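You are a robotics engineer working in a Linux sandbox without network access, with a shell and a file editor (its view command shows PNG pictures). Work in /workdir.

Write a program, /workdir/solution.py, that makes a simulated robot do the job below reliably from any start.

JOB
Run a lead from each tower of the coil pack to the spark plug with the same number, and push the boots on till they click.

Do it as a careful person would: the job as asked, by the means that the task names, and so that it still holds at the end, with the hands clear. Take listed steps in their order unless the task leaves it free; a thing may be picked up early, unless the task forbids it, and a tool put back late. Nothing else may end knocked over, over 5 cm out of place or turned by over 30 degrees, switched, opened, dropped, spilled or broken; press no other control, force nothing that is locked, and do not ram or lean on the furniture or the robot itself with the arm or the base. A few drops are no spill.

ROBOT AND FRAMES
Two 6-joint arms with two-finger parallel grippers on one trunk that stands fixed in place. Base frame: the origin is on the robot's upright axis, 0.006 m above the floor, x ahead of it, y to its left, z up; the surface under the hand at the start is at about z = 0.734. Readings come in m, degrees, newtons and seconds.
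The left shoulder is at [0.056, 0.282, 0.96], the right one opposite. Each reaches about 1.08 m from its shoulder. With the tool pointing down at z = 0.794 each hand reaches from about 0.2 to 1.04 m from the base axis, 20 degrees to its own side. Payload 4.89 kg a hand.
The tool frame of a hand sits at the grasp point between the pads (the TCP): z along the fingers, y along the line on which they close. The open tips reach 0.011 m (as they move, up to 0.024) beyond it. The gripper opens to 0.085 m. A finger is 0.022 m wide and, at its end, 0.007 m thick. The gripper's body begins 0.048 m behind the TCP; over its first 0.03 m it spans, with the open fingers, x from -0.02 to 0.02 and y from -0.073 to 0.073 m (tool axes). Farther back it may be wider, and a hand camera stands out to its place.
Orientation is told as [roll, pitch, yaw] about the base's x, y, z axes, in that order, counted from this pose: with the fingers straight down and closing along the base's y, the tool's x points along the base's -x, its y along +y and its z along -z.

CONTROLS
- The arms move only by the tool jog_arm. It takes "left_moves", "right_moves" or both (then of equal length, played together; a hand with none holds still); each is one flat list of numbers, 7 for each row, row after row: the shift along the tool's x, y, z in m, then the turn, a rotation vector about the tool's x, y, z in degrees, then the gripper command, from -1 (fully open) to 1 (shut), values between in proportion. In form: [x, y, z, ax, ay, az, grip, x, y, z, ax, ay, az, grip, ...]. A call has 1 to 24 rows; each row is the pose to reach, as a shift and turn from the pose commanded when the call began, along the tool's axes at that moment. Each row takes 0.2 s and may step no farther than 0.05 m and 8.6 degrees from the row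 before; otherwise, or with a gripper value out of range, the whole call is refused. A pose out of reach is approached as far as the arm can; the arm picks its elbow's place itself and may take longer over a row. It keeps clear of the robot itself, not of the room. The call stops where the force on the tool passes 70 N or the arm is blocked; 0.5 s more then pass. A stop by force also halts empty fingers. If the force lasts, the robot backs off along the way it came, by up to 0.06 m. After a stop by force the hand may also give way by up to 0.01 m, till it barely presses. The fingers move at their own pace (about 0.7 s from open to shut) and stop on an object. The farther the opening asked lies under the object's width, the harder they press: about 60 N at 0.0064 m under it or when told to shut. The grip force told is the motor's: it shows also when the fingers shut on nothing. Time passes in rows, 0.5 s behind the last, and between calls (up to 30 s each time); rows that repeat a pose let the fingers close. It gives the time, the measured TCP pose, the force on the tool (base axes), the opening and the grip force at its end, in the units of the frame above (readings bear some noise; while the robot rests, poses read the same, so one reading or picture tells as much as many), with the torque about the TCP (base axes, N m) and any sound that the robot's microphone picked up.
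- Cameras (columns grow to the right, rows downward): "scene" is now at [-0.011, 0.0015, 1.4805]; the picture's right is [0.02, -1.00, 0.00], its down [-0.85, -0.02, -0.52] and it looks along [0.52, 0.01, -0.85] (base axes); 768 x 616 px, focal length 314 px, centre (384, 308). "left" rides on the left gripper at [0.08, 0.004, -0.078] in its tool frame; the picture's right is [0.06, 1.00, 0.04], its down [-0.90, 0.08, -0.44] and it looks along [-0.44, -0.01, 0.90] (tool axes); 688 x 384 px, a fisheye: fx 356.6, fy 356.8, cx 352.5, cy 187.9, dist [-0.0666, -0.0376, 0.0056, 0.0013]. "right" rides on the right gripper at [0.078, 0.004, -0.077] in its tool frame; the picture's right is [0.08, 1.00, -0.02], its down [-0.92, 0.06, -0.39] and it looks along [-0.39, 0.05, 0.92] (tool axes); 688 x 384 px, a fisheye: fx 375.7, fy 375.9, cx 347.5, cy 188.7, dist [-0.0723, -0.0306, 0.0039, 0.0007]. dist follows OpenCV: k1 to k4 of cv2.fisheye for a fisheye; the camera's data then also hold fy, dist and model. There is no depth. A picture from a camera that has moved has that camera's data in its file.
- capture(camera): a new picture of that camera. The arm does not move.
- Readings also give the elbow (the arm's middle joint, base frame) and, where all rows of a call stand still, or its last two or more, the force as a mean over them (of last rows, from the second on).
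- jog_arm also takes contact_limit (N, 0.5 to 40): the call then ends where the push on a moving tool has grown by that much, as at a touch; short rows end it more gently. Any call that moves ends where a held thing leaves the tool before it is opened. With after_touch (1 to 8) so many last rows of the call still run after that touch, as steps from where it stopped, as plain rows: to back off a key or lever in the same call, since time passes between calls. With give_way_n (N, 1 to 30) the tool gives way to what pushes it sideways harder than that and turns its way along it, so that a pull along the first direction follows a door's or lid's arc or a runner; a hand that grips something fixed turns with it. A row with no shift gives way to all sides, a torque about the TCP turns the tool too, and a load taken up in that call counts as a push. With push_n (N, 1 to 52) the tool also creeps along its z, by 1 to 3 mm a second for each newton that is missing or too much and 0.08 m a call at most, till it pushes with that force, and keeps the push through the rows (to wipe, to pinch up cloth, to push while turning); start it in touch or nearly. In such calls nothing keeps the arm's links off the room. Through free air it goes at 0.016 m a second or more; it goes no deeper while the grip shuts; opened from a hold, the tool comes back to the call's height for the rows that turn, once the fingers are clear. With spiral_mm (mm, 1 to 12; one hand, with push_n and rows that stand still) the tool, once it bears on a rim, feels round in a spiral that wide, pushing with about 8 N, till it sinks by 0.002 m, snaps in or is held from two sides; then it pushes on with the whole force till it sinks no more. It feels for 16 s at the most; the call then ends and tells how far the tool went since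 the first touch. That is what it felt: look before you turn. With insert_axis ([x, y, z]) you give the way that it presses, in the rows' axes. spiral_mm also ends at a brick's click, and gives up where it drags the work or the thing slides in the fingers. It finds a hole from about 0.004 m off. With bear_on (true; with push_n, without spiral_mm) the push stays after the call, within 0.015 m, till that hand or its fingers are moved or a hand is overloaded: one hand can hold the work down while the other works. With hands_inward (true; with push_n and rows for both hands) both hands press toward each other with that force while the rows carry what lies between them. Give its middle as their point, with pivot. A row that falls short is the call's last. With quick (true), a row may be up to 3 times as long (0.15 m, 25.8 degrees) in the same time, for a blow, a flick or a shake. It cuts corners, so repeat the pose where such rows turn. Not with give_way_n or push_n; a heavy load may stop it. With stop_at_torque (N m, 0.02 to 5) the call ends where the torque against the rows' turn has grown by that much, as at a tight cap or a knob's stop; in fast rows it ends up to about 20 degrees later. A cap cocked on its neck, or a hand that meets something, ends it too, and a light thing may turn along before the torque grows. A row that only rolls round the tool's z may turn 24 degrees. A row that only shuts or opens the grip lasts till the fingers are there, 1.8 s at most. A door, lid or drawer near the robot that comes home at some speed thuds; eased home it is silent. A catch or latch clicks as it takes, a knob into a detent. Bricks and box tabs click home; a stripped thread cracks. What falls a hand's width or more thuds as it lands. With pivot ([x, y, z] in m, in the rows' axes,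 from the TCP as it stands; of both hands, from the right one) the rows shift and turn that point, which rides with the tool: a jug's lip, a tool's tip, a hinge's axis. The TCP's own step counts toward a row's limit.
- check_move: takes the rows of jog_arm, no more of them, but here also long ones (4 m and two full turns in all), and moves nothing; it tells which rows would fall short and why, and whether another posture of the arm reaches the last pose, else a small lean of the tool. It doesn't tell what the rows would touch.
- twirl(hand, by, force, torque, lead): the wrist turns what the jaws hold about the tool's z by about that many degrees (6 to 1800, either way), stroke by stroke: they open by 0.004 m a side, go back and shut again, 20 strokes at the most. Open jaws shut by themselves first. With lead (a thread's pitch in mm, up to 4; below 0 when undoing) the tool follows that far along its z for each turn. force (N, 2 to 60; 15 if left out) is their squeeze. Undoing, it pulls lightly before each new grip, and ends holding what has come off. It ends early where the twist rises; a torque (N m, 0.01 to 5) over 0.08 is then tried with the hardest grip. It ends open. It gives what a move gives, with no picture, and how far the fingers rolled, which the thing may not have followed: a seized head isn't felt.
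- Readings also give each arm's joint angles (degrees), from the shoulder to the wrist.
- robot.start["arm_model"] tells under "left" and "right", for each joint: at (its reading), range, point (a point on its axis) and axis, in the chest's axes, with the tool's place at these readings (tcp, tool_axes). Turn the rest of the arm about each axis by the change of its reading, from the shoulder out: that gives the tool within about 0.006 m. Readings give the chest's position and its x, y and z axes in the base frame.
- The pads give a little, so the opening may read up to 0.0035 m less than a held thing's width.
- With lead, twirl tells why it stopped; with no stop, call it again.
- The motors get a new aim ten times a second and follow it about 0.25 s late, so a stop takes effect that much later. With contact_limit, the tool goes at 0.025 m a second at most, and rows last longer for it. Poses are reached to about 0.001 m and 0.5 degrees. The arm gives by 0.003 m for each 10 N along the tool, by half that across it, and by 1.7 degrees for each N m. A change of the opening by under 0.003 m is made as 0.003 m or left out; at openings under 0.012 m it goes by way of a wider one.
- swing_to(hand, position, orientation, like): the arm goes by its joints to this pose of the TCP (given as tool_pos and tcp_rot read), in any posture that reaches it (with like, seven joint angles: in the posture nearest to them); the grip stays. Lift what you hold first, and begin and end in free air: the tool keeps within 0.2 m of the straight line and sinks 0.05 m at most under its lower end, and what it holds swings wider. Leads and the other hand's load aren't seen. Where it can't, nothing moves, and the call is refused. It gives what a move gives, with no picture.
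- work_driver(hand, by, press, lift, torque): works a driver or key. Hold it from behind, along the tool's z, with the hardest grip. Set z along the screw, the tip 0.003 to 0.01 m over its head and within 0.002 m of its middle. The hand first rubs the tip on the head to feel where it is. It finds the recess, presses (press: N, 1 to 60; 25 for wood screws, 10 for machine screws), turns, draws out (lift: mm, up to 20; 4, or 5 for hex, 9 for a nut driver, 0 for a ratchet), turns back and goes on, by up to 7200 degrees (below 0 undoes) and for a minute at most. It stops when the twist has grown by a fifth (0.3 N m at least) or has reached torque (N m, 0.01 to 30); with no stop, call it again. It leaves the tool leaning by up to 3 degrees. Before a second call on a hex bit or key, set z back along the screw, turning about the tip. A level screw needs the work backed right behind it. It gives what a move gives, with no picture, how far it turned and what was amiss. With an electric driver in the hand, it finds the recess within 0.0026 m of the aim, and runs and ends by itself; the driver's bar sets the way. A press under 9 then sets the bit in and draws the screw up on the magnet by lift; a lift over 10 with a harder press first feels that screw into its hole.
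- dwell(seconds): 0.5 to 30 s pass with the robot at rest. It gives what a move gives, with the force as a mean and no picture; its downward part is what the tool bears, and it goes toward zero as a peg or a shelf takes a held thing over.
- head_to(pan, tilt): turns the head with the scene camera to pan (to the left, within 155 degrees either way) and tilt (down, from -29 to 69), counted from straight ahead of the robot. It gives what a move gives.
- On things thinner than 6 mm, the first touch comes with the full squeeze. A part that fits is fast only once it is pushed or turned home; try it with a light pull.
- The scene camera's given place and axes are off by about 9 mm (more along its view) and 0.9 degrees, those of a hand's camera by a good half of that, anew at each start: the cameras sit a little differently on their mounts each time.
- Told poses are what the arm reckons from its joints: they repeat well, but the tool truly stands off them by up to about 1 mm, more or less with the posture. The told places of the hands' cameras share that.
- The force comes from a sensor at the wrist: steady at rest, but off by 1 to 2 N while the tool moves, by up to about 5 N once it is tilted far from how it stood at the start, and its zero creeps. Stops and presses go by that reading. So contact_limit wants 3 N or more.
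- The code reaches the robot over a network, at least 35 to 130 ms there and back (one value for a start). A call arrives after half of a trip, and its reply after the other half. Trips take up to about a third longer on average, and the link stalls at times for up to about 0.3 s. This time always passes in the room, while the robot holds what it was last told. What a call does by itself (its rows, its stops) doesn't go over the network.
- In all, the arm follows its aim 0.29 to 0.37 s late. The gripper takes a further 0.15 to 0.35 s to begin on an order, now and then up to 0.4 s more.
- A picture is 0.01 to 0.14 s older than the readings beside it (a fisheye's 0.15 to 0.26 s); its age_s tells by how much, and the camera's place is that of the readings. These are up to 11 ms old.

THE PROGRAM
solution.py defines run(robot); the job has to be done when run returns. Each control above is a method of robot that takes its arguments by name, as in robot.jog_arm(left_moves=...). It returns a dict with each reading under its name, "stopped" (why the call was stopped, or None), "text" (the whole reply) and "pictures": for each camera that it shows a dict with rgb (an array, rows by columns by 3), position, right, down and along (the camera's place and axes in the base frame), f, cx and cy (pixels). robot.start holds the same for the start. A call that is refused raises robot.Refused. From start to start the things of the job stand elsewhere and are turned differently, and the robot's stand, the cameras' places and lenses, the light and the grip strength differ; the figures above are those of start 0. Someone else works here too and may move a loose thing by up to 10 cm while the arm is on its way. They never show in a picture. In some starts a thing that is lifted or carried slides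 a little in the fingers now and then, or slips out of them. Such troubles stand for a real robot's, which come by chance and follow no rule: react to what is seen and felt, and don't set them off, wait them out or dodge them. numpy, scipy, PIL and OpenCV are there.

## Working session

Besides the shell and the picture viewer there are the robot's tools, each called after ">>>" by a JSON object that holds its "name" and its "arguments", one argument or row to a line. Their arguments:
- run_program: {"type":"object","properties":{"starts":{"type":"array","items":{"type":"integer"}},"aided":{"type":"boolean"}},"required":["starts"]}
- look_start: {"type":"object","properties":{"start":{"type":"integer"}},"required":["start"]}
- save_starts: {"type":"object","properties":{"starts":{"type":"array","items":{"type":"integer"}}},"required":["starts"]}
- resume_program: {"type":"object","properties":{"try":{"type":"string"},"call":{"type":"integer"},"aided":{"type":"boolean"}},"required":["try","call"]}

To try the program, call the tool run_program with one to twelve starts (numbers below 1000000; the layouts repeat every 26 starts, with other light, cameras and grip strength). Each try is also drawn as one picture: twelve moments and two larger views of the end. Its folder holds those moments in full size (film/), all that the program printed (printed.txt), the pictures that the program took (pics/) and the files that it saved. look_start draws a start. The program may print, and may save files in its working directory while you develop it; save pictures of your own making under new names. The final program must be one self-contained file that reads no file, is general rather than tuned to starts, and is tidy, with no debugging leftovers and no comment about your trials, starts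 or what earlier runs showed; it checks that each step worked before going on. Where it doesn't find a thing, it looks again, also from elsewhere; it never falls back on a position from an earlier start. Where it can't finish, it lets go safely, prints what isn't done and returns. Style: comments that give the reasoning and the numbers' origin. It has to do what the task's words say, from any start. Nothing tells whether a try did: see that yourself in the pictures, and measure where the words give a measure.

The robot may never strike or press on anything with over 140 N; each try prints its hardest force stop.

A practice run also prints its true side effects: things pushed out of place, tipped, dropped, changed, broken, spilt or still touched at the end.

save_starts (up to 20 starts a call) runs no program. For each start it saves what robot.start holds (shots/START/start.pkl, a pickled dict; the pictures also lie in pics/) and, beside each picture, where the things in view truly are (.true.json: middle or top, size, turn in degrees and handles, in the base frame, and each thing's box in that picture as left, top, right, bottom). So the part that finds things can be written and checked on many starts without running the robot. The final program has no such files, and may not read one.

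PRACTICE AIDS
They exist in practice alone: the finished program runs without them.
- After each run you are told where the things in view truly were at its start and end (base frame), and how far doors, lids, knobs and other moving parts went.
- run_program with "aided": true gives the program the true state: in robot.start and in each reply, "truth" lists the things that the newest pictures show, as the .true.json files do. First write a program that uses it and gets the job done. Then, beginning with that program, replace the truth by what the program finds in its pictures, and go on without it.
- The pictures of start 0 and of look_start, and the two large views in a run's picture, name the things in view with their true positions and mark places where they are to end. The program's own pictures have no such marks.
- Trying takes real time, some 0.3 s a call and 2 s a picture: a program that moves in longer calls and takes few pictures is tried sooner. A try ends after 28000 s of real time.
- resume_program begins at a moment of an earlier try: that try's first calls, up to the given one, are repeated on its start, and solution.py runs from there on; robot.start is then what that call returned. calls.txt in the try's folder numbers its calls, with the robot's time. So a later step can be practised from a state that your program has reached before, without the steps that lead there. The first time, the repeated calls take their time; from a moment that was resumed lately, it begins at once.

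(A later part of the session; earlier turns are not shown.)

```bash
cd /workdir && cat parts/50_plan.py
```

```text
# ---------------------------------------------------------------------------------------------
# Planning: where to take hold, what to move aside, which lead goes next
# ---------------------------------------------------------------------------------------------

class Grip:
    """A hand's pose for taking a boot or, with boot=None, the cable at `point`.

    The tool's -x points along `yaw`, and the tool leans sideways by `lean`.
    """

    def __init__(self, hand, point, yaw, lean=0.0, boot=None):
        self.hand, self.point, self.yaw, self.lean, self.boot = hand, point, yaw, lean, boot
        self.opening = 0.028 if boot else 0.020
        self.axes = tool_axes(roll=lean, yaw=yaw)
        # The tips go 6.5 mm past the thing's middle, or as far as the bench lets them.
        corner = (self.opening / 2 + FINGER_THICKNESS) * abs(self.axes[2, 1])
        past = min(0.0065, point[2] - corner - 0.0005)
        self.position = point + self.axes[:, 2] * (past - finger_reach(self.opening))

    def pose(self, lift=0.0):
        return self.position - lift * self.axes[:, 2], self.axes


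class Scene:
    """What one survey showed."""
    LOOP_HEIGHT = 0.025     # cable above this height hangs in the air

    def __init__(self, rig, edges, bench, fitted, loose, misses):
        self.rig, self.edges, self.fitted, self.loose = rig, edges, fitted, loose
        self.misses = np.reshape(misses, (-1, 3))
        cable = bench.cable_points()
        traced = np.vstack([lead.course for lead in fitted + loose] + [X])
        self.stray = cable[cKDTree(traced[:, :2]).query(cable[:, :2])[0] > 0.009]

    def obstacles(self, lead):
        """All cable but this lead's, as points on its middle line; a boot counts as three strands."""
        points = [self.stray, X]
        for other in self.fitted + self.loose:
            if other is not lead:
                strands = level_grid(np.linspace(-0.02, 0.024, 10), (-0.0055, 0, 0.0055), 0.0055)
                points += [other.course] + [boot.place(strands.reshape(-1, 3))
                                            for boot in other.boots.values() if boot]
        return np.vstack(points)

    def misses_near(self, point):
        return np.sum(norm(self.misses - point) < 0.02)

    def reachable(self, hand, position, axes, opening):
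        """Whether the arm gets there with gripper and camera 4 mm clear of the engine."""
        if self.rig.reach_margin(hand, np.array([position, position + 0.1 * Z]), axes).min() < 0.004:
            return False
        lens = self.rig.mount(hand).pos
        boxes = [*gripper_boxes(opening), (lens - (0.02, 0.02, 0.03), lens + (0.025, 0.02, 0.01))]
        points = position + np.vstack([box_points(*box, 0.012) for box in boxes]) @ axes.T
        points = points[points[:, 0] > -POST_TIP - 0.004, None]
        low, high = engine_boxes().swapaxes(0, 1)
        return not np.all((points > low - 0.004) & (points < high + 0.004), axis=-1).any()

    def crowded(self, grip, obstacles):
        """Whether a finger would land on other cable, or a hanging cable be lifted along."""
        along, across, _ = np.abs((obstacles - grip.point) @ turn(yaw=grip.yaw)).T
        under = (along < FINGER_HALF_WIDTH + CABLE_RADIUS + 0.002) \
            & (across < grip.opening / 2 + FINGER_THICKNESS + CABLE_RADIUS + 0.001) \
            & (obstacles[:, 2] > grip.point[2] - 0.012)
        over = (along < (0.04 if grip.boot else 0.02)) & (across < 0.032) \
            & (obstacles[:, 2] > max(self.LOOP_HEIGHT, grip.point[2]))
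        return np.sum(under | over) > 1

    def boot_grip(self, lead, hand):
        """(grip, None) if the hand can take its boot of the lead, else (None, the hindrance)."""
        boot = lead.boots[hand]
        if boot is None or abs(boot.axis[2]) > 0.25 or abs(heading(boot.axis) - 90 * SIDE[hand]) > 100:
            return None, "place"
        grip = Grip(hand, boot.centre, heading(boot.axis), boot=boot)
        if self.misses_near(boot.centre) >= 2 or not self.reachable(hand, *grip.pose(), grip.opening):
            return None, "place"
        return (None, "crowd") if self.crowded(grip, self.obstacles(lead)) else (grip, None)

    def handle_for(self, lead, end):
        """(cost, grip): the best hold by which to move one end of a lead, as near it as can be."""
        course = lead.course[::SIDE[end]]
        spots = [(0.04 + 0.005 * k, course[k], heading(course[k - 3] - course[k + 3]), None)
                 for k in range(4, len(course) - 4, 2)]
        spots += [(0.0 if hand == end else lead.length, boot.centre, heading(boot.axis), boot)
                  for hand, boot in lead.boots.items() if boot and hand not in lead.posts]
        obstacles, options = self.obstacles(lead), []
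        for distance, point, yaw, boot in spots:
            cost = distance + 0.15 * self.misses_near(point) \
                + 0.3 * self.crowded(Grip(end, point, yaw, boot=boot), obstacles)
            # At a greater lean the lower finger meets the bench before the pads have a hold.
            leans = (0, 8, -8, 16, -16) if boot else (0, 5, -5)
            for hand, way, lean in itertools.product(HANDS, (yaw, wrap(yaw + 180)), leans):
                extra = 0.002 * abs(lean) + 0.01 * (way * SIDE[hand] < 0) - 0.05 * SIDE[hand] * (point[1] + 0.15)
                options.append((cost + extra, Grip(hand, point, way, lean, boot)))
        for cost, grip in sorted(options, key=lambda option: option[0]):
            if all(self.reachable(grip.hand, *grip.pose(lift), grip.opening) for lift in (0, 0.03)):
                return cost, grip
        return np.inf, None

    def goal_for(self, lead, grip):
        """The pose in which to set down a lead held by this grip, so that both boots lie free."""
        shifts = level_grid(np.arange(-0.18, 0.181, 0.01), np.arange(-0.16, 0.161, 0.01), 0.0)
        shifts = shifts.reshape(-1, 3)[norm(shifts).ravel() > 0.015]
        obstacles = self.obstacles(lead)
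        lying, hanging = (cKDTree(np.vstack([points, X])[:, :2]) for points in (
            obstacles, obstacles[obstacles[:, 2] > self.LOOP_HEIGHT]))
        arms = (np.vstack([*lead.ends(), lead.course[::6]]) - grip.point) * (1, 1, 0)
        front, right = self.edges
        options = []
        for swing in range(-30, 31, 10):
            rigid = grip.point + shifts[:, None] + arms @ turn(yaw=swing).T
            # The stiff lead follows the hand, but friction bends it back like a cantilever:
            # by about 13 mm at 0.17 m from the fingers.
            sideways = unit(np.cross(Z, arms @ turn(yaw=swing).T))
            moved = ((rigid - grip.point - arms) * sideways).sum(-1)
            lag = 2.7 * norm(arms) ** 3
            places = rigid - np.clip(moved, -lag, lag)[..., None] * sideways
            x, y, _ = places.T
            cost = 0.05 * norm(shifts) + 0.0002 * abs(swing) + np.max(
                np.maximum(front + 0.025 - x, 0) + np.maximum(right + 0.04 - y, 0)
                + np.maximum(y - 0.33, 0) + np.maximum(x + 0.06, 0), axis=0)
            cost += np.maximum(0.04 - hanging.query((grip.point + shifts)[:, :2])[0], 0)
            for k, (hand, boot) in enumerate(lead.boots.items()):
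                if hand in lead.posts:
                    span = norm(shifts - arms[k])
                    cost += 10 * np.maximum(span - norm(arms[k]), 0)
                    continue
                axes = tool_axes(yaw=(heading(boot.axis) if boot else 90 * SIDE[hand]) + swing)
                reach = self.rig.reach_margin(hand, places[:, k] * (1, 1, 0) + 0.026 * Z, axes)
                by_posts = np.min([x[k] + 0.122, 0.22 - y[k], y[k] + 0.45], axis=0)
                cost += np.maximum([by_posts, 1.5 * (0.03 - reach),
                                    0.035 - lying.query(places[:, k, :2])[0],
                                    0.055 - hanging.query(places[:, k, :2])[0]], 0).sum(0)
            options += [(value, swing, *shift) for value, shift in zip(cost, shifts)]
        for _, swing, *shift in sorted(options)[:2000]:
            point = (grip.point + shift) * (1, 1, 0) + (BOOT_RADIUS + 0.004) * Z
            axes = tool_axes(roll=grip.lean, yaw=grip.yaw + swing)
            position = point + axes @ grip.axes.T @ (grip.position - grip.point)
            if abs(grip.yaw + swing) < 175 and self.reachable(grip.hand, position, axes, grip.opening):
                track = np.linspace(grip.point, point, 20)[:, :2]
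                return position, axes, hanging.query(track)[0].min() < 0.025
        return None

    def burden(self, lead):
        """How many other loose leads lie across this one; the upper cable rises toward a crossing."""
        count = 0
        for other in self.loose:
            if other is not lead:
                gap, nearest = cKDTree(other.course[:, :2]).query(lead.course[:, :2])
                beside = (gap > 0.009) & (gap < 0.03) & (nearest > 0) & (nearest < len(other.course) - 1)
                offset = (other.course[nearest] - lead.course)[beside]
                if gap.min() < 0.009 and (offset[:, 0] > 0).any() and (offset[:, 0] < 0).any():
                    count += offset[:, 2].mean() > 0
        return count

    def harm(self, lead, plug, tower):
        """How much fitting this lead now would hinder the rest: the less, the sooner it goes."""
        angles = np.linspace(0, np.pi, 60)[:, None]
        # A fitted lead bows out about 0.12 m beyond its boots.
        loop = (plug + tower) / 2 + (plug - tower) / 2 * np.cos(angles) \
            - (POST_SEAT + 2 * BOOT_HALF + 0.12 * np.sin(angles)) * X
        covered = sum(np.clip(2 - norm((loop - end)[:, :2]).min() / 0.027, 0, 1)
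                      for other in self.loose if other is not lead for end in other.ends())
        short = lead.length < np.mean(CABLE_LENGTHS)
        return 1.5 * self.burden(lead) + covered - 0.5 * short - 6 * lead.course[:, 0].mean()
```

```bash
cd /workdir && cat parts/60_work.py dev/tail.py
```

```text
# ---------------------------------------------------------------------------------------------
# The work
# ---------------------------------------------------------------------------------------------

# Views are {hand: (eye, tilt, yaw)}. The labels are seen from steep to flat, for their depth.
LABEL_VIEWS = [{"left": ((x, aside, z), tilt, 0),
                "right": ((x, ROW_MIDDLE["right"] - aside / 2, z), tilt, 0)}
               for x, aside, z, tilt in ((-0.12, 0.0, 0.31, 33), (-0.17, 0.05, 0.26, 50),
                                         (-0.21, -0.04, 0.21, 63))]
# Low and turned views set a camera's own shift and turn apart from the bench's height.
CALIBRATION_VIEWS = [{hand: ((x, -0.16 + SIDE[hand] * out, z), tilt, SIDE[hand] * yaw)
                      for hand in HANDS}
                     for x, out, z, tilt, yaw in ((-0.25, 0.22, 0.17, 10, 0),
                                                  (-0.20, 0.33, 0.19, 25, -45),
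                                                  (-0.16, 0.30, 0.28, 10, 90),
                                                  (-0.20, 0.25, 0.19, 35, 90))]
# Each spot of the bench shows in six pictures or more, from as many angles across the cables.
SURVEY_VIEWS = [{hand: ((x, -0.17 + SIDE[hand] * out, 0.33), tilt, 0) for hand in HANDS}
                for x, out, tilt in ((-0.07, 0.24, -8), (-0.13, 0.33, 2), (-0.19, 0.22, 10),
                                     (-0.25, 0.35, 18), (-0.31, 0.30, 25), (-0.37, 0.22, 32))]
TRAVEL_HEIGHT = 0.20    # of the TCP: the finger tips then clear the cylinder head
CARRY_HEIGHT = 0.10     # of a carried boot: over the leads that are already fitted


class Fitter:
    def __init__(self, robot):
        self.rig = Rig(robot)
        self.posts = {}         # (hand, number): where that post leaves its face
        self.edges = None       # x of the bench's front edge, y of its right end
        self.tried = set()      # the posts that a boot has been brought to
        self.fast = set()       # the posts whose boot has clicked on and stood a pull
        self.misses = []        # places where taking hold has failed
        self.strangers = []     # places of pairs of boots that a pull showed not to be joined
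        self.held = {}          # hand: the boot in it, in tool axes

    # ----- looking -----

    def set_up(self):
        """Find the engine, calibrate, and read the labels. Returns the pictures of a survey."""
        rig = self.rig
        for pan, tilt in ((None, None), (12, 48), (-12, 52), (25, 60), (0, 42)):
            rig.origin, rig.axes = np.zeros(3), np.eye(3)
            # Straight ahead of the shoulders and high up, the hands hide none of the bench.
            rig.travel({hand: (np.array([0.45, 0.42 * SIDE[hand], 1.15]), tool_axes())
                        for hand in HANDS})
            if pan is not None:
                rig.robot.head_to(pan=pan, tilt=tilt)
                rig.rest()
            score, origin, yaw = find_engine(rig.picture("scene"))
            if score < 0.25:
                continue
            rig.shift_frame(origin, yaw)
            labels, turned, survey = ([raw for view in views for raw in rig.look(view)]
                                      for views in (LABEL_VIEWS, CALIBRATION_VIEWS, SURVEY_VIEWS))
            bare = calibrate(rig, labels + turned + survey)
            if bare is not None and self.find_posts(labels):
                # The patches that were matched lie at least 12 mm inside the bench's edges.
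                self.edges = np.percentile((bare - rig.origin) @ rig.axes, 1, axis=0)[:2] - 0.012
                return survey
        raise GiveUp("the plugs and towers were not found")

    def find_posts(self, raws):
        """Each hand measures the row that it will serve, so that its own errors cancel."""
        for hand, reach, swing in (("left", 0.07, 9), ("right", 0.03, 0)):
            cameras = [self.rig.corrected(raw) for raw in raws if raw.name == hand]
            pose = fit_labels(hand, cameras, search_labels(hand, cameras, reach, swing))
            numbers = None if pose is None else read_numbers(hand, cameras[1:], pose)
            if numbers is None:
                return False
            if hand == "left":
                self.rig.shift_frame(pose[:3] * (1, 1, 0), pose[3])
                pose = pose * (0, 0, 1, 0, 1)
            for number, label in zip(numbers, row_of_labels(*pose)):
                self.posts[hand, number] = label - LABEL_OVER_POST[hand] * Z
            print(f"{POST_NAME[hand]}s from left to right: {numbers}")
        return True

    def survey(self, raws=None):
        rig = self.rig
        raws = raws or [raw for view in SURVEY_VIEWS for raw in rig.look(view)]
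        bench = BenchMap([rig.corrected(raw) for raw in raws],
                         {hand: rig.clear_view(hand, FULL_OPEN) for hand in HANDS})
        self.on_posts = {post: boot for post in self.tried
                         if (boot := bench.boot_on(self.posts[post]))}
        for post in list(self.fast):
            if post not in self.on_posts:
                log("fast boot not seen", post)
                self.on_posts[post] = Boot(self.posts[post] - (POST_SEAT + BOOT_HALF) * X, X)
        whole = [number for number in DIGITS
                 if all((hand, number) in self.on_posts for hand in HANDS)]
        boots = [boot for boot in bench.find_boots()
                 if not any(other.covers(boot.centre) for other in self.on_posts.values())]
        boots += [boot for (_, number), boot in self.on_posts.items() if number not in whole]
        fitted, loose = find_leads(bench, boots, [[self.on_posts[hand, number] for hand in HANDS]
                                                  for number in whole], self.are_strangers)
        for lead in loose:
            lead.posts = {hand: post for hand in HANDS for post, boot in self.on_posts.items()
                          if lead.boots[hand] is boot}
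        return Scene(rig, self.edges, bench, fitted, loose, self.misses)

    def are_strangers(self, a, b):
        return any(norm(pair - order).max() < 0.03 for pair in self.strangers
                   for order in ([a.centre, b.centre], [b.centre, a.centre]))

    def look_in_hand(self, hand, freedom, searches):
        """Measure anew how the boot lies in the fingers; False if it isn't to be seen there."""
        camera = self.rig.mount(hand)
        camera.rgb = self.rig.raw_picture(hand).rgb
        clear = self.rig.clear_view(hand, self.rig.width(hand))
        boot, found = fit_boot(self.held[hand], [(camera, clear)], freedom, searches)
        log("in hand", hand, boot.centre, boot.axis, round(boot.size, 3), round(found, 2))
        if found > 0.6:
            self.held[hand] = boot
        return found > 0.6

    # ----- taking hold and letting go -----

    def holds(self, hand, radius=BOOT_RADIUS):
        return abs(self.rig.width(hand) - 2 * radius) < 0.004

    def take(self, grips):
        """Come down on the grips {hand: Grip} and shut the fingers; True if all have a hold."""
        rig = self.rig
        goals = {}
        for hand, grip in grips.items():
            rig.opening[hand] = grip.opening
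            goals[hand] = rig.within_reach(hand, *grip.pose(TRAVEL_HEIGHT - grip.position[2]), 0.003)
        for hand in set(HANDS) - set(grips):
            aside = SIDE[hand] * max(SIDE[hand] * grip.point[1] + 0.45, 0.3 - 0.17 * SIDE[hand])
            goals[hand] = rig.within_reach(hand, np.array([-0.16, aside, 0.26]), tool_axes())
        if not (rig.travel(goals)
                and rig.move({hand: grip.pose(0.065) for hand, grip in grips.items()}, 0.03, 2)):
            return False
        for hand, grip in grips.items():
            if grip.boot:
                # Someone may have moved the lead since the survey.
                view = (rig.picture(hand), rig.clear_view(hand, grip.opening))
                boot, found = fit_boot(grip.boot, [view], (0.003, 0.003, 0.0002, 0.1, 0.01, 0.003),
                                       (0.005, 0.002))
                log("hover", hand, boot.centre - grip.boot.centre, round(found, 2))
                if found < 0.55:
                    return False
                yaw = grip.yaw + wrap(heading(boot.axis) - heading(grip.boot.axis))
                grips[hand] = Grip(hand, boot.centre, yaw, grip.lean, boot)
        if rig.move({hand: grip.pose(0.006) for hand, grip in grips.items()}, 0.005, contact_limit=7):
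            rig.move({hand: grip.pose() for hand, grip in grips.items()}, 0.002, contact_limit=5)
        if any(norm(rig.pose(hand)[0] - grip.position) > 0.003 for hand, grip in grips.items()):
            return False
        rig.set_opening(dict.fromkeys(grips, 0.0))
        log("widths", [rig.width(h) for h in grips], [rig.force(h) for h in grips])
        return all(self.holds(hand) if grip.boot else rig.width(hand) > 0.003
                   for hand, grip in grips.items())

    def let_go(self):
        """Open just enough not to shove anything, rise, and open fully to clear the cameras' view."""
        rig = self.rig
        shut = {hand: rig.width(hand) + 0.01 for hand in HANDS if rig.opening[hand] < 0.018}
        if shut:
            rig.set_opening(shut)
        self.held = {}
        poses = {hand: rig.pose(hand) for hand in HANDS}
        for height, step in ((0.125, 0.015), (TRAVEL_HEIGHT, 0.04)):
            goals = {hand: (position + axes[:, 2] * (height - position[2]) / axes[2, 2], axes)
                     for hand, (position, axes) in poses.items() if position[2] < height - 0.01}
            if goals:
                rig.move(goals, step)
        rig.opening = dict.fromkeys(HANDS, FULL_OPEN)
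        rig.travel({hand: rig.within_reach(hand, np.array([-0.14, -0.17 + 0.26 * SIDE[hand], 0.22]),
                                           tool_axes()) for hand in HANDS})

    def move_aside(self, scene, lead, grip):
        """Carry part of a lead to where its boots can be taken."""
        rig, hand = self.rig, grip.hand
        goal = scene.goal_for(lead, grip)
        log("shift", hand, grip.point, round(grip.yaw), grip.lean, bool(grip.boot), goal and (goal[0], round(heading(-goal[1][:, 0])), goal[2]))
        self.misses.append(grip.point)
        if goal is None or not self.take({hand: grip}):
            return
        position, axes, over_loops = goal
        height = 0.095 if over_loops else max(0.045, grip.position[2])
        start = np.r_[rig.pose(hand)[0][:2], height]
        # Straight out from between the posts first, and only then sideways.
        out = np.r_[min(start[0], max(position[0], -0.11)), start[1:]]
        for pose in ((start, grip.axes), (out, grip.axes), (np.r_[position[:2], height], axes)):
            if not rig.move({hand: pose}, 0.005, contact_limit=12):
                break
        here, axes = rig.pose(hand)
        rig.move({hand: (np.r_[here[:2], position[2]], axes)}, 0.004, contact_limit=6)

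    # ----- fitting a lead -----

    def tool_pose_for(self, hand, mouth, yaw=0.0):
        """The tool pose that holds the boot level along `yaw`, with its mouth at this place."""
        boot = self.held[hand]
        axes = tool_axes(pitch=-np.degrees(np.arcsin(boot.axis[2])), yaw=yaw)
        return mouth - axes @ boot.mouth, axes

    def stretched_poses(self, length, middle, height):
        """Tool poses that hold a lead along the engine, with 25 mm of slack."""
        half = length / 2 + BOOT_HALF - 0.0125
        return {hand: self.rig.within_reach(
            hand, np.array([-0.16, middle + SIDE[hand] * half, height + 0.017]),
            tool_axes(yaw=90 * SIDE[hand])) for hand in HANDS}

    def joined(self):
        """Draw the hands apart till the cable is taut: only then does the other hand feel it."""
        rig = self.rig
        home = rig.pose("left")
        apart = unit(home[0] - rig.pose("right")[0])
        idle = rig.force("right")
        rig.nudge("left", 0.012 * apart, rows=2)
        for _ in range(10):
            if not rig.nudge("left", 0.004 * apart):
                break
            log("pull", round(norm(rig.pose("left")[0] - rig.pose("right")[0]), 4), rig.force("right") - idle)
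            if (rig.force("right") - idle) @ apart > 2.0:
                break
        taut = (rig.force("right") - idle) @ apart > 2.0
        rig.move({"left": home}, 0.02)
        return taut

    def fit_lead(self, lead, grips, number):
        rig = self.rig
        if not self.take(grips):
            self.misses += [grip.point for hand, grip in grips.items() if not self.holds(hand)]
            return
        for hand, grip in grips.items():
            # The boot's height is known here, so this picture tells its size, by which later
            # pictures tell its height. The pads have set it square between them.
            boot = grip.boot.in_frame(*rig.pose(hand))
            self.held[hand] = Boot(boot.centre * (1, 0, 1), boot.axis * (1, 0, 1), boot.size)
            self.look_in_hand(hand, (0.003, 0.0005, 0.0001, 0.01, 0.05, 0.02), (0.003, 0.001))
        lifted = {hand: grip.pose(max(0.09 - grip.position[2], 0.01)) for hand, grip in grips.items()}
        middle = np.mean([self.posts[hand, number][1] for hand in HANDS])
        going = rig.move(lifted, 0.005, contact_limit=15)
        if going and len(grips) == 2:
            going = rig.travel(self.stretched_poses(lead.length, middle, CARRY_HEIGHT), step=0.015)
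            if going and not self.joined() and all(map(self.holds, HANDS)):
                print("these two boots are not on one lead; putting them back")
                self.strangers.append(np.array([grip.point for grip in grips.values()]))
                rig.travel(lifted, step=0.015)
                rig.move({hand: grip.pose(0.004) for hand, grip in grips.items()}, 0.005,
                         contact_limit=6)
                return
        if not (going and all(map(self.holds, grips)) and self.plug_in(list(grips), number)):
            self.lay_down(lead, middle)

    def lay_down(self, lead, middle):
        """Lay the lead out straight on the bench with whichever hands still hold it."""
        rig = self.rig
        hands = [hand for hand in self.held if self.holds(hand)]
        print("laying the lead down to take it anew")
        if not hands:
            return
        rig.move({hand: (np.r_[min(position[0], -0.1), position[1:]], axes)
                  for hand in hands for position, axes in [rig.pose(hand)]}, 0.004, contact_limit=25)
        if not lead.posts:
            rig.move({hand: (np.r_[rig.pose(hand)[0][:2], CARRY_HEIGHT + 0.017], rig.pose(hand)[1])
                      for hand in hands}, 0.005, contact_limit=15)
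            poses = self.stretched_poses(lead.length + 0.12 * (len(hands) == 1), middle, CARRY_HEIGHT)
            rig.travel({hand: poses[hand] for hand in hands}, step=0.01)
        rig.move({hand: (np.r_[rig.pose(hand)[0][:2], 0.032], rig.pose(hand)[1]) for hand in hands},
                 0.005, contact_limit=6)

    def plug_in(self, hands, number):
        """Start the held boots on their posts, then push them home. False if they didn't start."""
        rig = self.rig

        def before_tips(gap, rise):
            return {hand: self.tool_pose_for(
                hand, self.posts[hand, number] + (-POST_TIP - gap, 0, rise)) for hand in hands}

        rise = CARRY_HEIGHT - POST_HEIGHT
        if not rig.travel(before_tips(0.05, rise), step=0.015, settle=2):
            return False
        for hand in hands:
            self.look_in_hand(hand, (0.005, 0.0001, 0.003, 0.002, 0.1, 0.001), (0.006, 0.003, 0.001))
        if not (rig.move(before_tips(0.008, rise), 0.015)
                and rig.move(before_tips(0.008, 0.0), 0.005, contact_limit=12)
                and rig.move(before_tips(0.004, 0.0), 0.004, 1)):
            return False
        idle = {hand: rig.force(hand) for hand in hands}
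        for hand in hands:
            self.tried.add((hand, number))
            if not self.start_boot(hand, self.posts[hand, number], idle[hand]):
                return False
        for hand in hands:
            self.seat((hand, number), idle[hand])
        return True

    def depth(self, hand, post):
        """How far the held boot's mouth is past the post's tip."""
        position, axes = self.rig.pose(hand)
        return (position + axes @ self.held[hand].mouth - post)[0] + POST_TIP

    def advance(self, hand, by, idle):
        """Push on, giving way to side forces (0.2 to 0.3 mm for each N), which only add friction."""
        load = self.rig.force(hand) - idle
        self.rig.nudge(hand, np.r_[by, np.clip(load[1:] * (0.00015, 0.00025), -0.002, 0.002)])
        return -(self.rig.force(hand) - idle)[0]

    def start_boot(self, hand, post, idle):
        """Slip the boot 12 mm over the post. One camera is least sure of its height, so that varies."""
        rig = self.rig
        for rise in (0.0, 0.003, -0.003, 0.006, -0.006):
            if rise:
                rig.nudge(hand, -(self.depth(hand, post) + 0.011) * X, rows=3)
                rig.move({hand: self.tool_pose_for(hand, post + (-POST_TIP - 0.004, 0, rise))}, 0.004)
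            push = 0.0
            while push < 14 and self.holds(hand):
                push = self.advance(hand, 0.004, idle)
                log("start", hand, round(self.depth(hand, post) * 1e3, 1), rig.force(hand) - idle, ((rig.pose(hand)[0] + rig.pose(hand)[1] @ self.held[hand].mouth - post)[1:] * 1e3).round(1))
                if self.depth(hand, post) > 0.011:
                    return self.holds(hand)
            if not self.holds(hand):
                break
        return False

    def seat(self, key, idle):
        """Push a started boot till it clicks, and try it with a light pull."""
        rig, hand, post = self.rig, key[0], self.posts[key]
        clicked = False
        for _ in range(25):
            push = self.advance(hand, 0.0025, idle)
            log("seat", hand, round(self.depth(hand, post) * 1e3, 1), rig.force(hand) - idle)
            clicked = rig.heard("snap")
            if clicked or push > 54 or self.depth(hand, post) > POST_TIP - POST_SEAT + 0.006:
                break
        if clicked:
            depth = self.depth(hand, post)
            for _ in range(5):
                push = self.advance(hand, -(push + 6) / 3000, idle)
                log("tug", hand, round(self.depth(hand, post) * 1e3, 1), rig.force(hand) - idle)
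                if push < -4 or self.depth(hand, post) < depth - 0.004:
                    break
            if push < -4:
                self.fast.add(key)
                print(f"{POST_NAME[hand]} {key[1]}: clicked on and stood a pull of {-push:.0f} N")
        self.advance(hand, -push / 3000, idle)

    # ----- the whole job -----

    def numbers_for(self, lead):
        """The numbers that a lead may serve, the outermost plug last."""
        if lead.posts:
            return [number for _, number in lead.posts.values()]
        free = [number for number in DIGITS
                if not any((hand, number) in self.on_posts for hand in HANDS)]
        # The short lead spans only the nearest pair of posts, so no other may take that pair.
        nearest = min(DIGITS, key=lambda n: norm(self.posts["left", n] - self.posts["right", n]))
        short = lead.length < np.mean(CABLE_LENGTHS)
        return [number for number in free if (number == nearest) == short]

    def next_step(self, scene):
        ready, hindered = [], {"place": [], "crowd": []}
        for lead in scene.loose:
            grips = {}
            for hand in HANDS:
                if hand not in lead.posts:
                    grips[hand], hindrance = scene.boot_grip(lead, hand)
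                    if hindrance:
                        hindered[hindrance].append((lead, hand))
            if grips and all(grips.values()):
                for number in self.numbers_for(lead):
                    plug, tower = (self.posts[hand, number] for hand in HANDS)
                    harm = scene.harm(lead, plug, tower) + plug[1] - 10 * len(lead.posts)
                    ready.append((harm, lead, grips, number))
        log("ready", [(round(r[0], 2), scene.loose.index(r[1]), r[3]) for r in ready], {k: [(scene.loose.index(l), h) for l, h in v] for k, v in hindered.items()})
        # Boots by the engine are fetched out first: fitted leads would bar the way to them.
        ends = hindered["place"] or ([] if ready else hindered["crowd"])
        handles = [(*scene.handle_for(lead, hand), lead) for lead, hand in ends]
        _, grip, lead = min(handles, key=lambda handle: handle[0], default=(0, None, None))
        if grip:
            self.move_aside(scene, lead, grip)
        elif ready:
            self.fit_lead(*min(ready, key=lambda option: option[0])[1:])
        else:
            raise GiveUp("nothing to do")
        self.let_go()

    def work(self):
        raws = self.set_up()
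        for _ in range(16):
            scene = self.survey(raws)
            raws = None
            if len(self.fast) == 8:
                return
            self.next_step(scene)
        raise GiveUp("too many tries")


def run(robot):
    fitter = Fitter(robot)
    try:
        fitter.work()
        print("done: all four leads are clicked on")
    except (GiveUp, robot.Refused) as reason:
        print(f"not finished: {reason}")


# ======================= development only =======================
import pickle, time
np.set_printoptions(precision=4, suppress=True, linewidth=200, legacy="1.25")
def log(*a): print("  .", *a)
def _instrument():
    T0=time.time(); N=[0]; S={}
    jog=Rig.jog
    def jog2(self,rows,**o):
        r=jog(self,rows,**o)
        ex=[l for l in self.reply['text'].split('\n') if not l.startswith(('left','right','chest','head','time','stops so'))]
        if self.reply['stopped'] or ex: log('REPLY',self.reply['time_s'],self.reply['stopped'],[e[:150] for e in ex],[(h,self.pose(h)[0],self.force(h).round(1),self.width(h)) for h in rows])
        return r
    Rig.jog=jog2
    move=Rig.move
    def move2(self,goals,*a,**o):
        r=move(self,goals,*a,**o)
        if not r: log('MOVE FAILED',self.reply['time_s'],[(h,g[0],self._way_to(h,g).round(3)) for h,g in goals.items()])
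        return r
    Rig.move=move2
    init=BenchMap.__init__
    def init2(self,cameras,clear): init(self,cameras,clear); S['bench']=self
    BenchMap.__init__=init2
    lih=Fitter.look_in_hand; H=[]
    rp=Rig.raw_picture
    def rp2(self,name):
        o=self.robot.capture(camera=name); S['raw']=Camera(name,o['pictures'][name]); S['truth']=o.get('truth'); return S['raw']
    Rig.raw_picture=rp2
    def lih2(self,hand,*a,**k):
        g=self.held[hand]; r=lih(self,hand,*a,**k); c=self.rig.mount(hand); c.rgb=S['raw'].rgb; b=self.held[hand]; p,R=self.rig.pose(hand); t=None
        if S['truth']:
            t=[(((np.array(x['centre'])-self.rig.origin)@self.rig.axes)-p)@R for x in S['truth'] if x['name']=='lead boot']
            t=min(t,key=norm) if t else None; log('   true',t)
        H.append(dict(cam=c.__dict__,guess=(g.centre,g.axis,g.size),fit=(b.centre,b.axis,b.size),width=self.rig.width(hand),true=t,args=a,time=self.rig.reply['time_s']))
        pickle.dump(H,open('hand.pkl','wb')); return r
    Fitter.look_in_hand=lih2
    survey=Fitter.survey
    def survey2(self,*a,**k):
        sc=survey(self,*a,**k); M=S['bench']; n=N[0]; N[0]+=1
        print('=== survey',n,'robot',round(self.rig.reply['time_s']),'real',round(time.time()-T0))
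        for l in sc.fitted+sc.loose: log('F' if l in sc.fitted else 'L',round(l.length,3),getattr(l,'info',''),[(b.centre.round(3),round(heading(b.axis))) if b else None for b in l.boots.values()],l.posts or '')
        im=np.dstack([-M.grey[4],M.cable*np.clip(M.height/.04,0,1),M.cable]); im=np.ascontiguousarray(np.clip(im*255,0,255).astype(np.uint8))
        for k,l in enumerate(sc.fitted+sc.loose):
            col=[(255,255,255),(0,255,0),(255,255,0),(255,128,255)][k%4]
            cv2.polylines(im,[(M.cells(l.course)[:,::-1]*8).astype(np.int32)],False,col,1,shift=3)
            for b in l.boots.values():
                if b: cv2.polylines(im,[cv2.convexHull((M.cells(b.place(b.RIMS))[:,::-1]*8).astype(np.int32))],True,col,1,shift=3)
        cv2.imwrite(f'map{n:02d}.png',im[280:50:-1,::-1])
        pickle.dump(dict(cams=[c.__dict__ for c in M.cameras],clear=M.clear,origin=self.rig.origin,axes=self.rig.axes,mount=self.rig.mount_error,state={k:v for k,v in self.__dict__.items() if k in('posts','edges','tried','fast','misses','strangers')}),open(f'survey{n:02d}.pkl','wb'))
        return sc
    Fitter.survey=survey2
_instrument()
```

```bash
cd /workdir && cat parts/40_boots.py parts/45_leads.py; cat dev/lib.py dev/mont.py
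```

```text
# ---------------------------------------------------------------------------------------------
# Seeing boots and cables
# ---------------------------------------------------------------------------------------------

class Boot:
    """A cylinder that ends in a cone at the cable. Its axis points from that tail to the mouth."""
    RIMS = np.array([(x, radius * np.cos(angle), radius * np.sin(angle))
                     for x, radius in ((BOOT_HALF, BOOT_RADIUS), (-0.015, BOOT_RADIUS),
                                       (-BOOT_HALF, BOOT_RADIUS / 2))
                     for angle in np.linspace(0, 2 * np.pi, 32, endpoint=False)])

    def __init__(self, centre, axis, size=1.0):
        self.centre, self.axis, self.size = np.asarray(centre, float), unit(axis), size
        side = unit(np.cross(Z, self.axis))
        self.axes = np.column_stack([self.axis, side, np.cross(self.axis, side)])
        self.mouth, self.tail = self.place(np.outer((1, -1), BOOT_HALF * X))

    def place(self, own_points):
        return self.centre + self.size * own_points @ self.axes.T

    def changed(self, change):
        """Shifted along, across and up, swung and tipped (radians), and grown by these six."""
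        return Boot(self.centre + self.axes @ change[:3], self.axes @ (1, *change[3:5]),
                    self.size + change[5])

    def in_frame(self, origin, axes):
        return Boot((self.centre - origin) @ axes, self.axis @ axes, self.size)

    def covers(self, centres):
        """Whether boots with these centres would take up this one's place."""
        own = (centres - self.centre) @ self.axes
        return np.all(np.abs(own) < (0.04, 0.013, 0.025), axis=-1)

    def outline(self, camera):
        """Points round the silhouette, in the boot's own axes, and its outward normals there."""
        pixels = camera.project(self.place(self.RIMS))
        hull = cv2.convexHull(pixels.astype(np.float32), returnPoints=False).ravel()
        hull = np.r_[hull, hull[0]]
        sides = np.diff(pixels[hull], axis=0)
        run = np.r_[0, np.cumsum(norm(sides))]
        marks = (np.arange(80) + 0.5) / 80 * run[-1]
        points = np.column_stack([np.interp(marks, run, column) for column in self.RIMS[hull].T])
        return points, unit(sides[np.searchsorted(run, marks) - 1])[:, ::-1] * (1, -1)


def fit_boot(guess, views, freedom, searches):
    """Fit a boot's silhouette to the dark-to-bright edges in views of (camera, clear mask).

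    `freedom` tells how far each of the six terms of Boot.changed may go, `searches` how far (m)
    edges are sought in each pass. Returns the boot and the share of its outline that was found.
    """
    if not views:
        return guess, 0.0
    greys = [log_colours(camera.rgb.mean(-1), 0.7) for camera, _ in views]
    change = np.zeros(6)

    def offsets(terms):
        boot = guess.changed(terms)
        return np.concatenate([((camera.project(boot.place(points)) - pixels) * normals).sum(-1)
                               for camera, points, pixels, normals in edges])

    for search in searches:
        edges, visible, boot = [], 0, guess.changed(change)
        for (camera, clear), grey in zip(views, greys):
            points, normals = boot.outline(camera)
            pixels = camera.project(boot.place(points))
            per_metre = camera.focal[0] / max(norm(boot.centre - camera.pos), 0.05)
            steps = np.arange(-search * per_metre - 1, search * per_metre + 1, 0.25)
            across = pixels[:, None] + steps[:, None] * normals[:, None]
            rise = read_pixels(grey, across + normals[:, None]) \
                - read_pixels(grey, across - normals[:, None])
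            rise *= read_pixels(clear, across) > 0.99
            seen = read_pixels(clear, pixels) > 0.99
            use = seen & (rise.max(1) > 0.1)
            visible += seen.sum()
            # Normals are scaled so that offsets count in halves of a millimetre.
            edges.append((camera, points[use], across[use, rise[use].argmax(1)],
                          normals[use] / (per_metre * 0.0005)))
        change = least_squares(lambda terms: np.r_[np.arcsinh(offsets(terms) * 2) / 2, terms / freedom],
                               change, x_scale=freedom, loss="soft_l1", max_nfev=15).x
    return guess.changed(change), (np.abs(offsets(change)) < 2.5).sum() / max(visible, 25)


def engine_boxes():
    """The cylinder head, its cover, the coil pack, the chart behind it, and the posts."""
    boxes = [((0.0, -0.172, 0.015), (0.14, 0.172, 0.112)),
             ((0.004, -0.16, 0.112), (0.14, 0.16, 0.165)),
             ((0.0, -0.402, 0.04), (0.06, -0.238, 0.103)),
             ((0.075, -0.7, 0.0), (0.3, -0.14, 0.285))]
    for hand in HANDS:
        for post in row_of_labels(0, ROW_MIDDLE[hand], POST_HEIGHT, 0, ROW_PITCH[hand]):
            boxes += [(post - (length, radius, radius), post + (0, radius, radius))
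                      for length, radius in ((POST_TIP, 0.005), (POST_SEAT, 0.011))]
    return np.array(boxes)


class BenchMap:
    """Where cable and boots lie, and how high, from pictures taken all over the bench.

    At its true height a thing covers one place in every picture; at other heights the pictures
    disagree. That also rids the map of the floor beyond the bench's edge.
    """
    CELL = 0.002
    CORNER = np.array([-0.50, -0.88])
    SHAPE = (300, 720)
    LEVELS = np.arange(-1, 28) * 0.003

    def __init__(self, cameras, clear):
        self.cameras, self.clear = cameras, clear
        self.grid = level_grid(*(low + np.arange(count) * self.CELL
                                 for low, count in zip(self.CORNER, self.SHAPE)), 0.0)
        self.flats = [self._flatten(camera) for camera in cameras]
        sums = np.array([sum(self._lift(camera, flat, z) for camera, flat
                             in zip(cameras, self.flats)) for z in self.LEVELS])
        views = sums[..., 2] + 0.1
        self.grey = sums[..., 1] / views
        # A single picture must not decide, so it counts for a third.
        orange = np.maximum(sums[..., 0], 0) / views * np.clip(views / 1.5 - 0.4, 0, 1)
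        self.cable, self.height = self._from_above(orange)

    def cells(self, points):
        return (np.asarray(points)[..., :2] - self.CORNER) / self.CELL

    def read(self, layer, points):
        return read_pixels(layer, self.cells(points)[..., ::-1])

    def cable_points(self):
        return (self.grid + self.height[..., None] * Z)[self.cable > 0.5]

    def _flatten(self, camera):
        """The picture laid on the bench, as layers: its vote for cable, its grey, what it sees."""
        pixels = camera.project(self.grid)
        seen = (read_pixels(self.clear[camera.name], pixels) > 0.99).astype(np.float32)
        for low, high in engine_boxes():
            rays = box_points(low, high, 1.0) - camera.pos
            shadow = camera.pos + rays * camera.pos[2] / np.maximum(-rays[:, 2:], 0.02)
            cv2.fillConvexPoly(seen, cv2.convexHull(self.cells(shadow)[:, ::-1].astype(np.int32)), 0)
        colours = read_pixels(log_colours(camera.rgb, 0.8), pixels)
        bench = (seen > 0) & (self.grid[..., 0] > -0.3)
        if bench.any():
            colours -= np.median(colours[bench], axis=0)
        # Against the bench, cable is redder by 0.3 to 0.5 and a boot darker by 0.3 to 1.1.
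        # Orange votes for cable and bare bench against it; a boot, which may hide it, abstains.
        grey = np.clip(colours.mean(-1), -1.2, 0.1)
        orange = np.clip((colours @ np.float32([1, -0.5, -0.5]) - 0.11) / 0.12, 0, 1)
        bare = np.clip((grey + 0.6) / 0.3, 0.3, 1) * (1 - orange)
        return np.dstack([orange - bare, grey * (1 - orange), np.ones_like(seen)]) * seen[..., None]

    def _lift(self, camera, flat, z, back=False):
        """A flat picture as it falls on the level z instead: shrunk toward the camera's foot."""
        shrink = (1 - z / camera.pos[2]) ** (-1 if back else 1)
        row, column = self.cells(camera.pos) * (1 - shrink)
        return cv2.warpAffine(flat, np.array([[shrink, 0, column], [0, shrink, row]]),
                              self.SHAPE[::-1])

    def _from_above(self, orange):
        """Cable and its height as maps.

        Sight lines to different cables also meet in empty air. So a place counts only if, from
        some camera, no likelier place lies on its sight line; the bench's level wins a tie.
        """
        likely = np.array([cv2.GaussianBlur(level, (0, 0), 1.0) * float(1 - 2 * abs(z - 0.003))
                           for level, z in zip(orange, self.LEVELS)])
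        rival = np.ones_like(likely)
        for camera, flat in zip(self.cameras, self.flats):
            best = np.max([self._lift(camera, level, z, back=True)
                           for level, z in zip(likely, self.LEVELS)], 0)
            unexplained = (1 - best) * (flat[..., 0] > 0)
            rival = np.minimum(rival, [1 - self._lift(camera, unexplained, z) for z in self.LEVELS])
        orange = orange * np.clip(2 - (rival - likely) / 0.1, 0, 1)
        weight = (likely / (likely.max(0) + 1e-6)) ** 16 * (orange + 0.01) + 1e-9
        weight /= weight.sum(0)
        return (orange * weight).sum(0), np.tensordot(self.LEVELS, weight, 1).astype(np.float32)

    def find_boots(self):
        """Dark bars of a boot's size that continue a cable, confirmed by their outlines."""
        tails = self.cable_points()
        tails[:, 2] = np.maximum(tails[:, 2], BOOT_RADIUS)
        body = level_grid(np.arange(0.014, 0.053, 0.006), [-0.006, 0.006], 0.0).reshape(-1, 3)
        rim = np.r_[body * (1, 2.2, 1), level_grid([0.06], [-0.006, 0.0, 0.006], 0.0)[0]]
        body = np.r_[body, np.outer([0.005, 0.008, 0.011, 0.05], X)]
        guesses = []
        for yaw in range(0, 360, 10):
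            axes = turn(yaw=yaw)
            ends = tails[(self.read(self.cable, tails - 0.006 * axes[:, 0]) > 0.4)
                         & (self.read(self.cable, tails + 0.016 * axes[:, 0]) < 0.5)]
            contrast = self._grey_at(ends, rim @ axes.T) - self._grey_at(ends, body @ axes.T)
            guesses += [(value, *(end + (BOOT_HALF + 0.001) * axes[:, 0]), *axes[:, 0])
                        for value, end in zip(contrast, ends) if value > 0.2]
        guesses = np.reshape(sorted(guesses, reverse=True), (-1, 7))
        fits = []
        while len(guesses) and len(fits) < 40:
            guess = Boot(guesses[0, 1:4], guesses[0, 4:])
            fits.append(fit_boot(guess, self.views_of(guess), (0.004,) * 3 + (0.2, 0.2, 0.01),
                                 (0.005, 0.002)))
            fits[-1][0].info = (guesses[0, 0], fits[-1][1])
            guesses = guesses[~(guess.covers(guesses[:, 1:4]) & (guesses[:, 4:] @ guess.axis > 0))]
        boots = []
        for boot, found in sorted(fits, key=lambda fit: -fit[1]):
            if found > 0.7 and abs(boot.size - 1) < 0.13 \
                    and not any(other.covers(boot.centre) for other in boots):
                boots.append(boot)
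        return boots

    def boot_on(self, post):
        """The boot that sits on a post, whether fully or part of the way; None if there is none."""
        guesses = [Boot(post - (POST_SEAT + BOOT_HALF + out) * X, X) for out in (0, 0.008, 0.016)]
        fits = [fit_boot(guess, self.views_of(guess), (0.004, 0.001, 0.001, 0.03, 0.03, 0.005),
                         (0.004, 0.002)) for guess in guesses]
        boot, found = max(fits, key=lambda fit: fit[1])
        log("on post", post, [(round(b.tail[0], 4), round(f, 2)) for b, f in fits])
        return boot if found > 0.5 else None

    def _grey_at(self, places, offsets):
        points = places[:, None] + offsets
        level = np.interp(points[..., 2], self.LEVELS, np.arange(len(self.LEVELS)))
        return ndimage.map_coordinates(self.grey, [level, *np.moveaxis(self.cells(points), -1, 0)],
                                       order=1).mean(1)

    def views_of(self, boot):
        """The pictures that show most of a boot."""
        views = []
        for camera, flat in zip(self.cameras, self.flats):
            rays = np.linspace(boot.tail, boot.mouth, 8) - camera.pos
            if self.read(flat, camera.pos - rays * camera.pos[2] / rays[:, 2:])[:, 2].mean() > 0.6:
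                views.append((camera, self.clear[camera.name]))
        return views


class Lead:
    """A cable's course (points 5 mm apart) from left to right, and its boots (None if unseen)."""

    def __init__(self, course, boots):
        order = 1 if course[0, 1] > course[-1, 1] else -1
        run = np.r_[0, np.cumsum(norm(np.diff(course[::order, :2], axis=0)))]
        marks = np.linspace(0, run[-1], int(run[-1] / 0.005) + 2)
        self.course = np.column_stack([np.interp(marks, run, c) for c in course[::order].T])
        self.length = run[-1]
        self.boots = dict(zip(HANDS, boots[::order]))
        self.posts = {}     # hand: the post that the boot at that end already sits on

    def ends(self):
        """The centres of the left and the right boot; an unseen one continues the cable."""
        return [boot.centre if boot else course[0] + BOOT_HALF * unit(course[0] - course[:8][-1])
                for boot, course in zip(self.boots.values(), (self.course, self.course[::-1]))]

    def misfit(self, covered, bench):
        """How unlike a real lead this is: by its length, by gaps in the cable, and by kinks."""
        gap = 0.005 * np.sum(bench.read(covered, self.course) < 0.3)
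        stretch = np.min(np.abs(self.length - np.array(CABLE_LENGTHS)))
        ways = [-boot.axis for boot in [self.boots["left"]] if boot]
        ways += list(np.diff(self.course[::4], axis=0))
        ways += [boot.axis for boot in [self.boots["right"]] if boot]
        bends = wrap(np.diff([heading(way) for way in ways]))
        self.info = (round(self.length, 3), round(gap, 3), round(np.sum((bends / 40) ** 2), 1))
        return 2 * np.log1p((stretch / 0.008) ** 2) + gap / 0.01 + np.sum((bends / 40) ** 2)


class Tracer:
    """Follows cables through the map as cheapest paths."""

    def __init__(self, bench, boots):
        self.bench = bench
        # A cable may run on unseen under a boot or under the engine.
        self.covered = np.maximum(cv2.GaussianBlur(bench.cable, (0, 0), 1.0),
                                  np.float32(0.35) * (bench.grid[..., 0] > 0))
        for boot in boots:
            self.covered = np.maximum(self.covered,
                                      np.float32(0.35) * boot.covers(bench.grid + boot.centre * Z))
        near = ndimage.distance_transform_edt(bench.cable < 0.5) * bench.CELL < 0.035
        self.points = bench.grid[near]
        self.on_cable = bench.cable[near] > 0.5
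        self.tree = cKDTree(self.points)
        toll = 1 + 12 * (1 - self.covered[near]) ** 2
        a, b = self.tree.query_pairs(2.3 * bench.CELL, output_type="ndarray").T
        self.graph = sparse.csr_matrix((norm(self.points[a] - self.points[b]) * (toll[a] + toll[b]),
                                        (a, b)), shape=(len(toll),) * 2)

    def _paths_from(self, point):
        return dijkstra(self.graph, directed=False, indices=self.tree.query(point * (1, 1, 0))[1],
                        return_predecessors=True)

    def course(self, start, end):
        before = self._paths_from(start)[1]
        nodes = [self.tree.query(end * (1, 1, 0))[1]]
        while before[nodes[-1]] >= 0:
            nodes.append(before[nodes[-1]])
        course = np.vstack([start, self.points[nodes[::-1]], end])
        heights = self.bench.read(self.bench.height * (self.bench.cable > 0.3), course)
        course[:, 2] = np.maximum(ndimage.median_filter(heights, 9), CABLE_RADIUS)
        return ndimage.gaussian_filter1d(course, 1.5, axis=0, mode="nearest")

    def stray(self, leads):
        """Which nodes lie on cable that none of these leads accounts for."""
        known = np.vstack([lead.course for lead in leads] + [X]) * (1, 1, 0)
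        return self.on_cable & (cKDTree(known).query(self.points)[0] > 0.015) \
            & (self.points[:, 0] > -0.31) & (self.points[:, 1] < 0.4)

    def farthest(self, start, among):
        """The far end of the cable that begins here; each gap on the way counts against a node."""
        gain = norm(self.points - start) - self._paths_from(start)[0] / 8
        return self.points[np.argmax(np.where(among, gain, gain - 1))]


def find_leads(bench, boots, finished, barred):
    """Pair the boots up into leads, so that all of them together fit the map best.

    `finished` holds pairs of boots that are known to be joined. `barred(a, b)` tells whether a
    pull has shown two boots not to be. Returns the finished leads and the others.
    """
    tracer = Tracer(bench, boots + [boot for pair in finished for boot in pair])
    fitted = [Lead(tracer.course(a.tail, b.tail), (a, b)) for a, b in finished]
    options = {}
    for a, b in itertools.combinations(boots, 2):
        if not barred(a, b):
            lead = Lead(tracer.course(a.tail, b.tail), (a, b))
            options[a, b] = (lead.misfit(tracer.covered, bench), lead)

    @functools.cache
    def best(rest):
        if not rest:
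            return 0.0, []
        cost, leads = best(rest[1:])
        choices = [(cost + 10, leads)]      # the price of leaving a boot unpaired
        for other in rest[1:]:
            if (rest[0], other) in options:
                own_cost, lead = options[rest[0], other]
                cost, leads = best(tuple(boot for boot in rest[1:] if boot is not other))
                choices.append((cost + own_cost, leads + [lead]))
        return min(choices, key=lambda choice: choice[0])

    leads = list(best(tuple(boots))[1])
    # Where a boot is hidden under the engine, its cable is followed as far as it shows.
    single = [boot for boot in boots if not any(boot in lead.boots.values() for lead in leads)]
    for boot in single + [None]:
        stray = tracer.stray(fitted + leads)
        if stray.sum() > 100 and len(fitted + leads) < 4:
            inmost = tracer.points[stray][np.argsort(tracer.points[stray, 1])[stray.sum() // 2]]
            start = boot.tail if boot else tracer.farthest(inmost, stray)
            lead = Lead(tracer.course(start, tracer.farthest(start, stray)), (boot, None))
            if lead.length > 0.1:
                leads.append(lead)
    return fitted, leads


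import glob,pickle,os,sys,time
for _f in sorted(glob.glob('/workdir/parts/*.py')): exec(compile(open(_f).read(),_f,'exec'))
sys.path.insert(0,'/workdir/dev')
from mont import mont
np.set_printoptions(precision=4,suppress=True,linewidth=180)
def log(*a): print("  .",*a)
class Fake:
    def __init__(s,start): s.start=start
def cam_from(d):
    c=Camera.__new__(Camera); c.__dict__.update(d); return c
def data_path(s):
    return sorted(glob.glob(f'/workdir/runs/0[01]?_start{s}/data.pkl'))[-1]
def load(s,recal=False):
    D=pickle.load(open(data_path(s),'rb'))
    rig=Rig(Fake(D['start'])); rig.origin,rig.axes=D['origin'],D['axes']
    raws=[cam_from(d) for d in D['raws']]
    c=f'/workdir/cache/cal{s}.pkl'
    if recal or not os.path.exists(c):
        b=calibrate(rig,raws); pickle.dump((rig.origin,rig.axes,rig.mount_error,b),open(c,'wb'))
    rig.origin,rig.axes,rig.mount_error,b=pickle.load(open(c,'rb'))
    return rig,raws,D['truth'],b
def true_leads(truth,rig=None):
    f=(lambda p:(np.array(p)-rig.origin)@rig.axes) if rig else np.array
    out=[]; B=[f(x['centre']) for x in truth if x['name']=='lead boot']
    for x in truth:
        if x['name']=='plug lead':
            e=[]
            for c in (f(x['corners'][0]),f(x['corners'][2])):
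                b=min(B,key=lambda b:abs(np.linalg.norm(b-c)-.026)); e.append((b,unit(b-c)))
            out.append(sorted(e,key=lambda q:-q[0][1]))
    return out
def load2(s):
    rig,raws,truth,b=load(s); rig.origin,rig.axes,pl,pr=pickle.load(open(f'/workdir/cache/frame{s}.pkl','rb'))
    return rig,[rig.corrected(r) for r in raws],true_leads(truth,rig),(b-rig.origin)@rig.axes
import sys,glob,cv2,numpy as np,os
def mont(files,out,cols=2,w=688,h=384):
    ims=[]
    for f in files:
        im=cv2.imread(f) if isinstance(f,str) else f
        s=min(w/im.shape[1],h/im.shape[0]); im=cv2.resize(im,None,fx=s,fy=s,interpolation=cv2.INTER_CUBIC if s>1 else cv2.INTER_AREA)
        c=np.zeros((h,w,3),np.uint8); c[:im.shape[0],:im.shape[1]]=im[:h,:w]
        if isinstance(f,str): cv2.putText(c,os.path.basename(f)[:-4],(4,16),0,0.5,(0,255,255),1)
        ims.append(c)
    while len(ims)%cols: ims.append(ims[0]*0)
    cv2.imwrite(out,np.vstack([np.hstack(ims[i:i+cols]) for i in range(0,len(ims),cols)]),[1,92])
if __name__=='__main__':
    d=sys.argv[1]; fs=sorted(glob.glob(d+'/pics/*.png'))
    if len(sys.argv)>2: fs=[f for f in fs if int(os.path.basename(f).split('_')[0]) in map(int,sys.argv[2:])]
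    mont(fs,'view/a.jpg')
```

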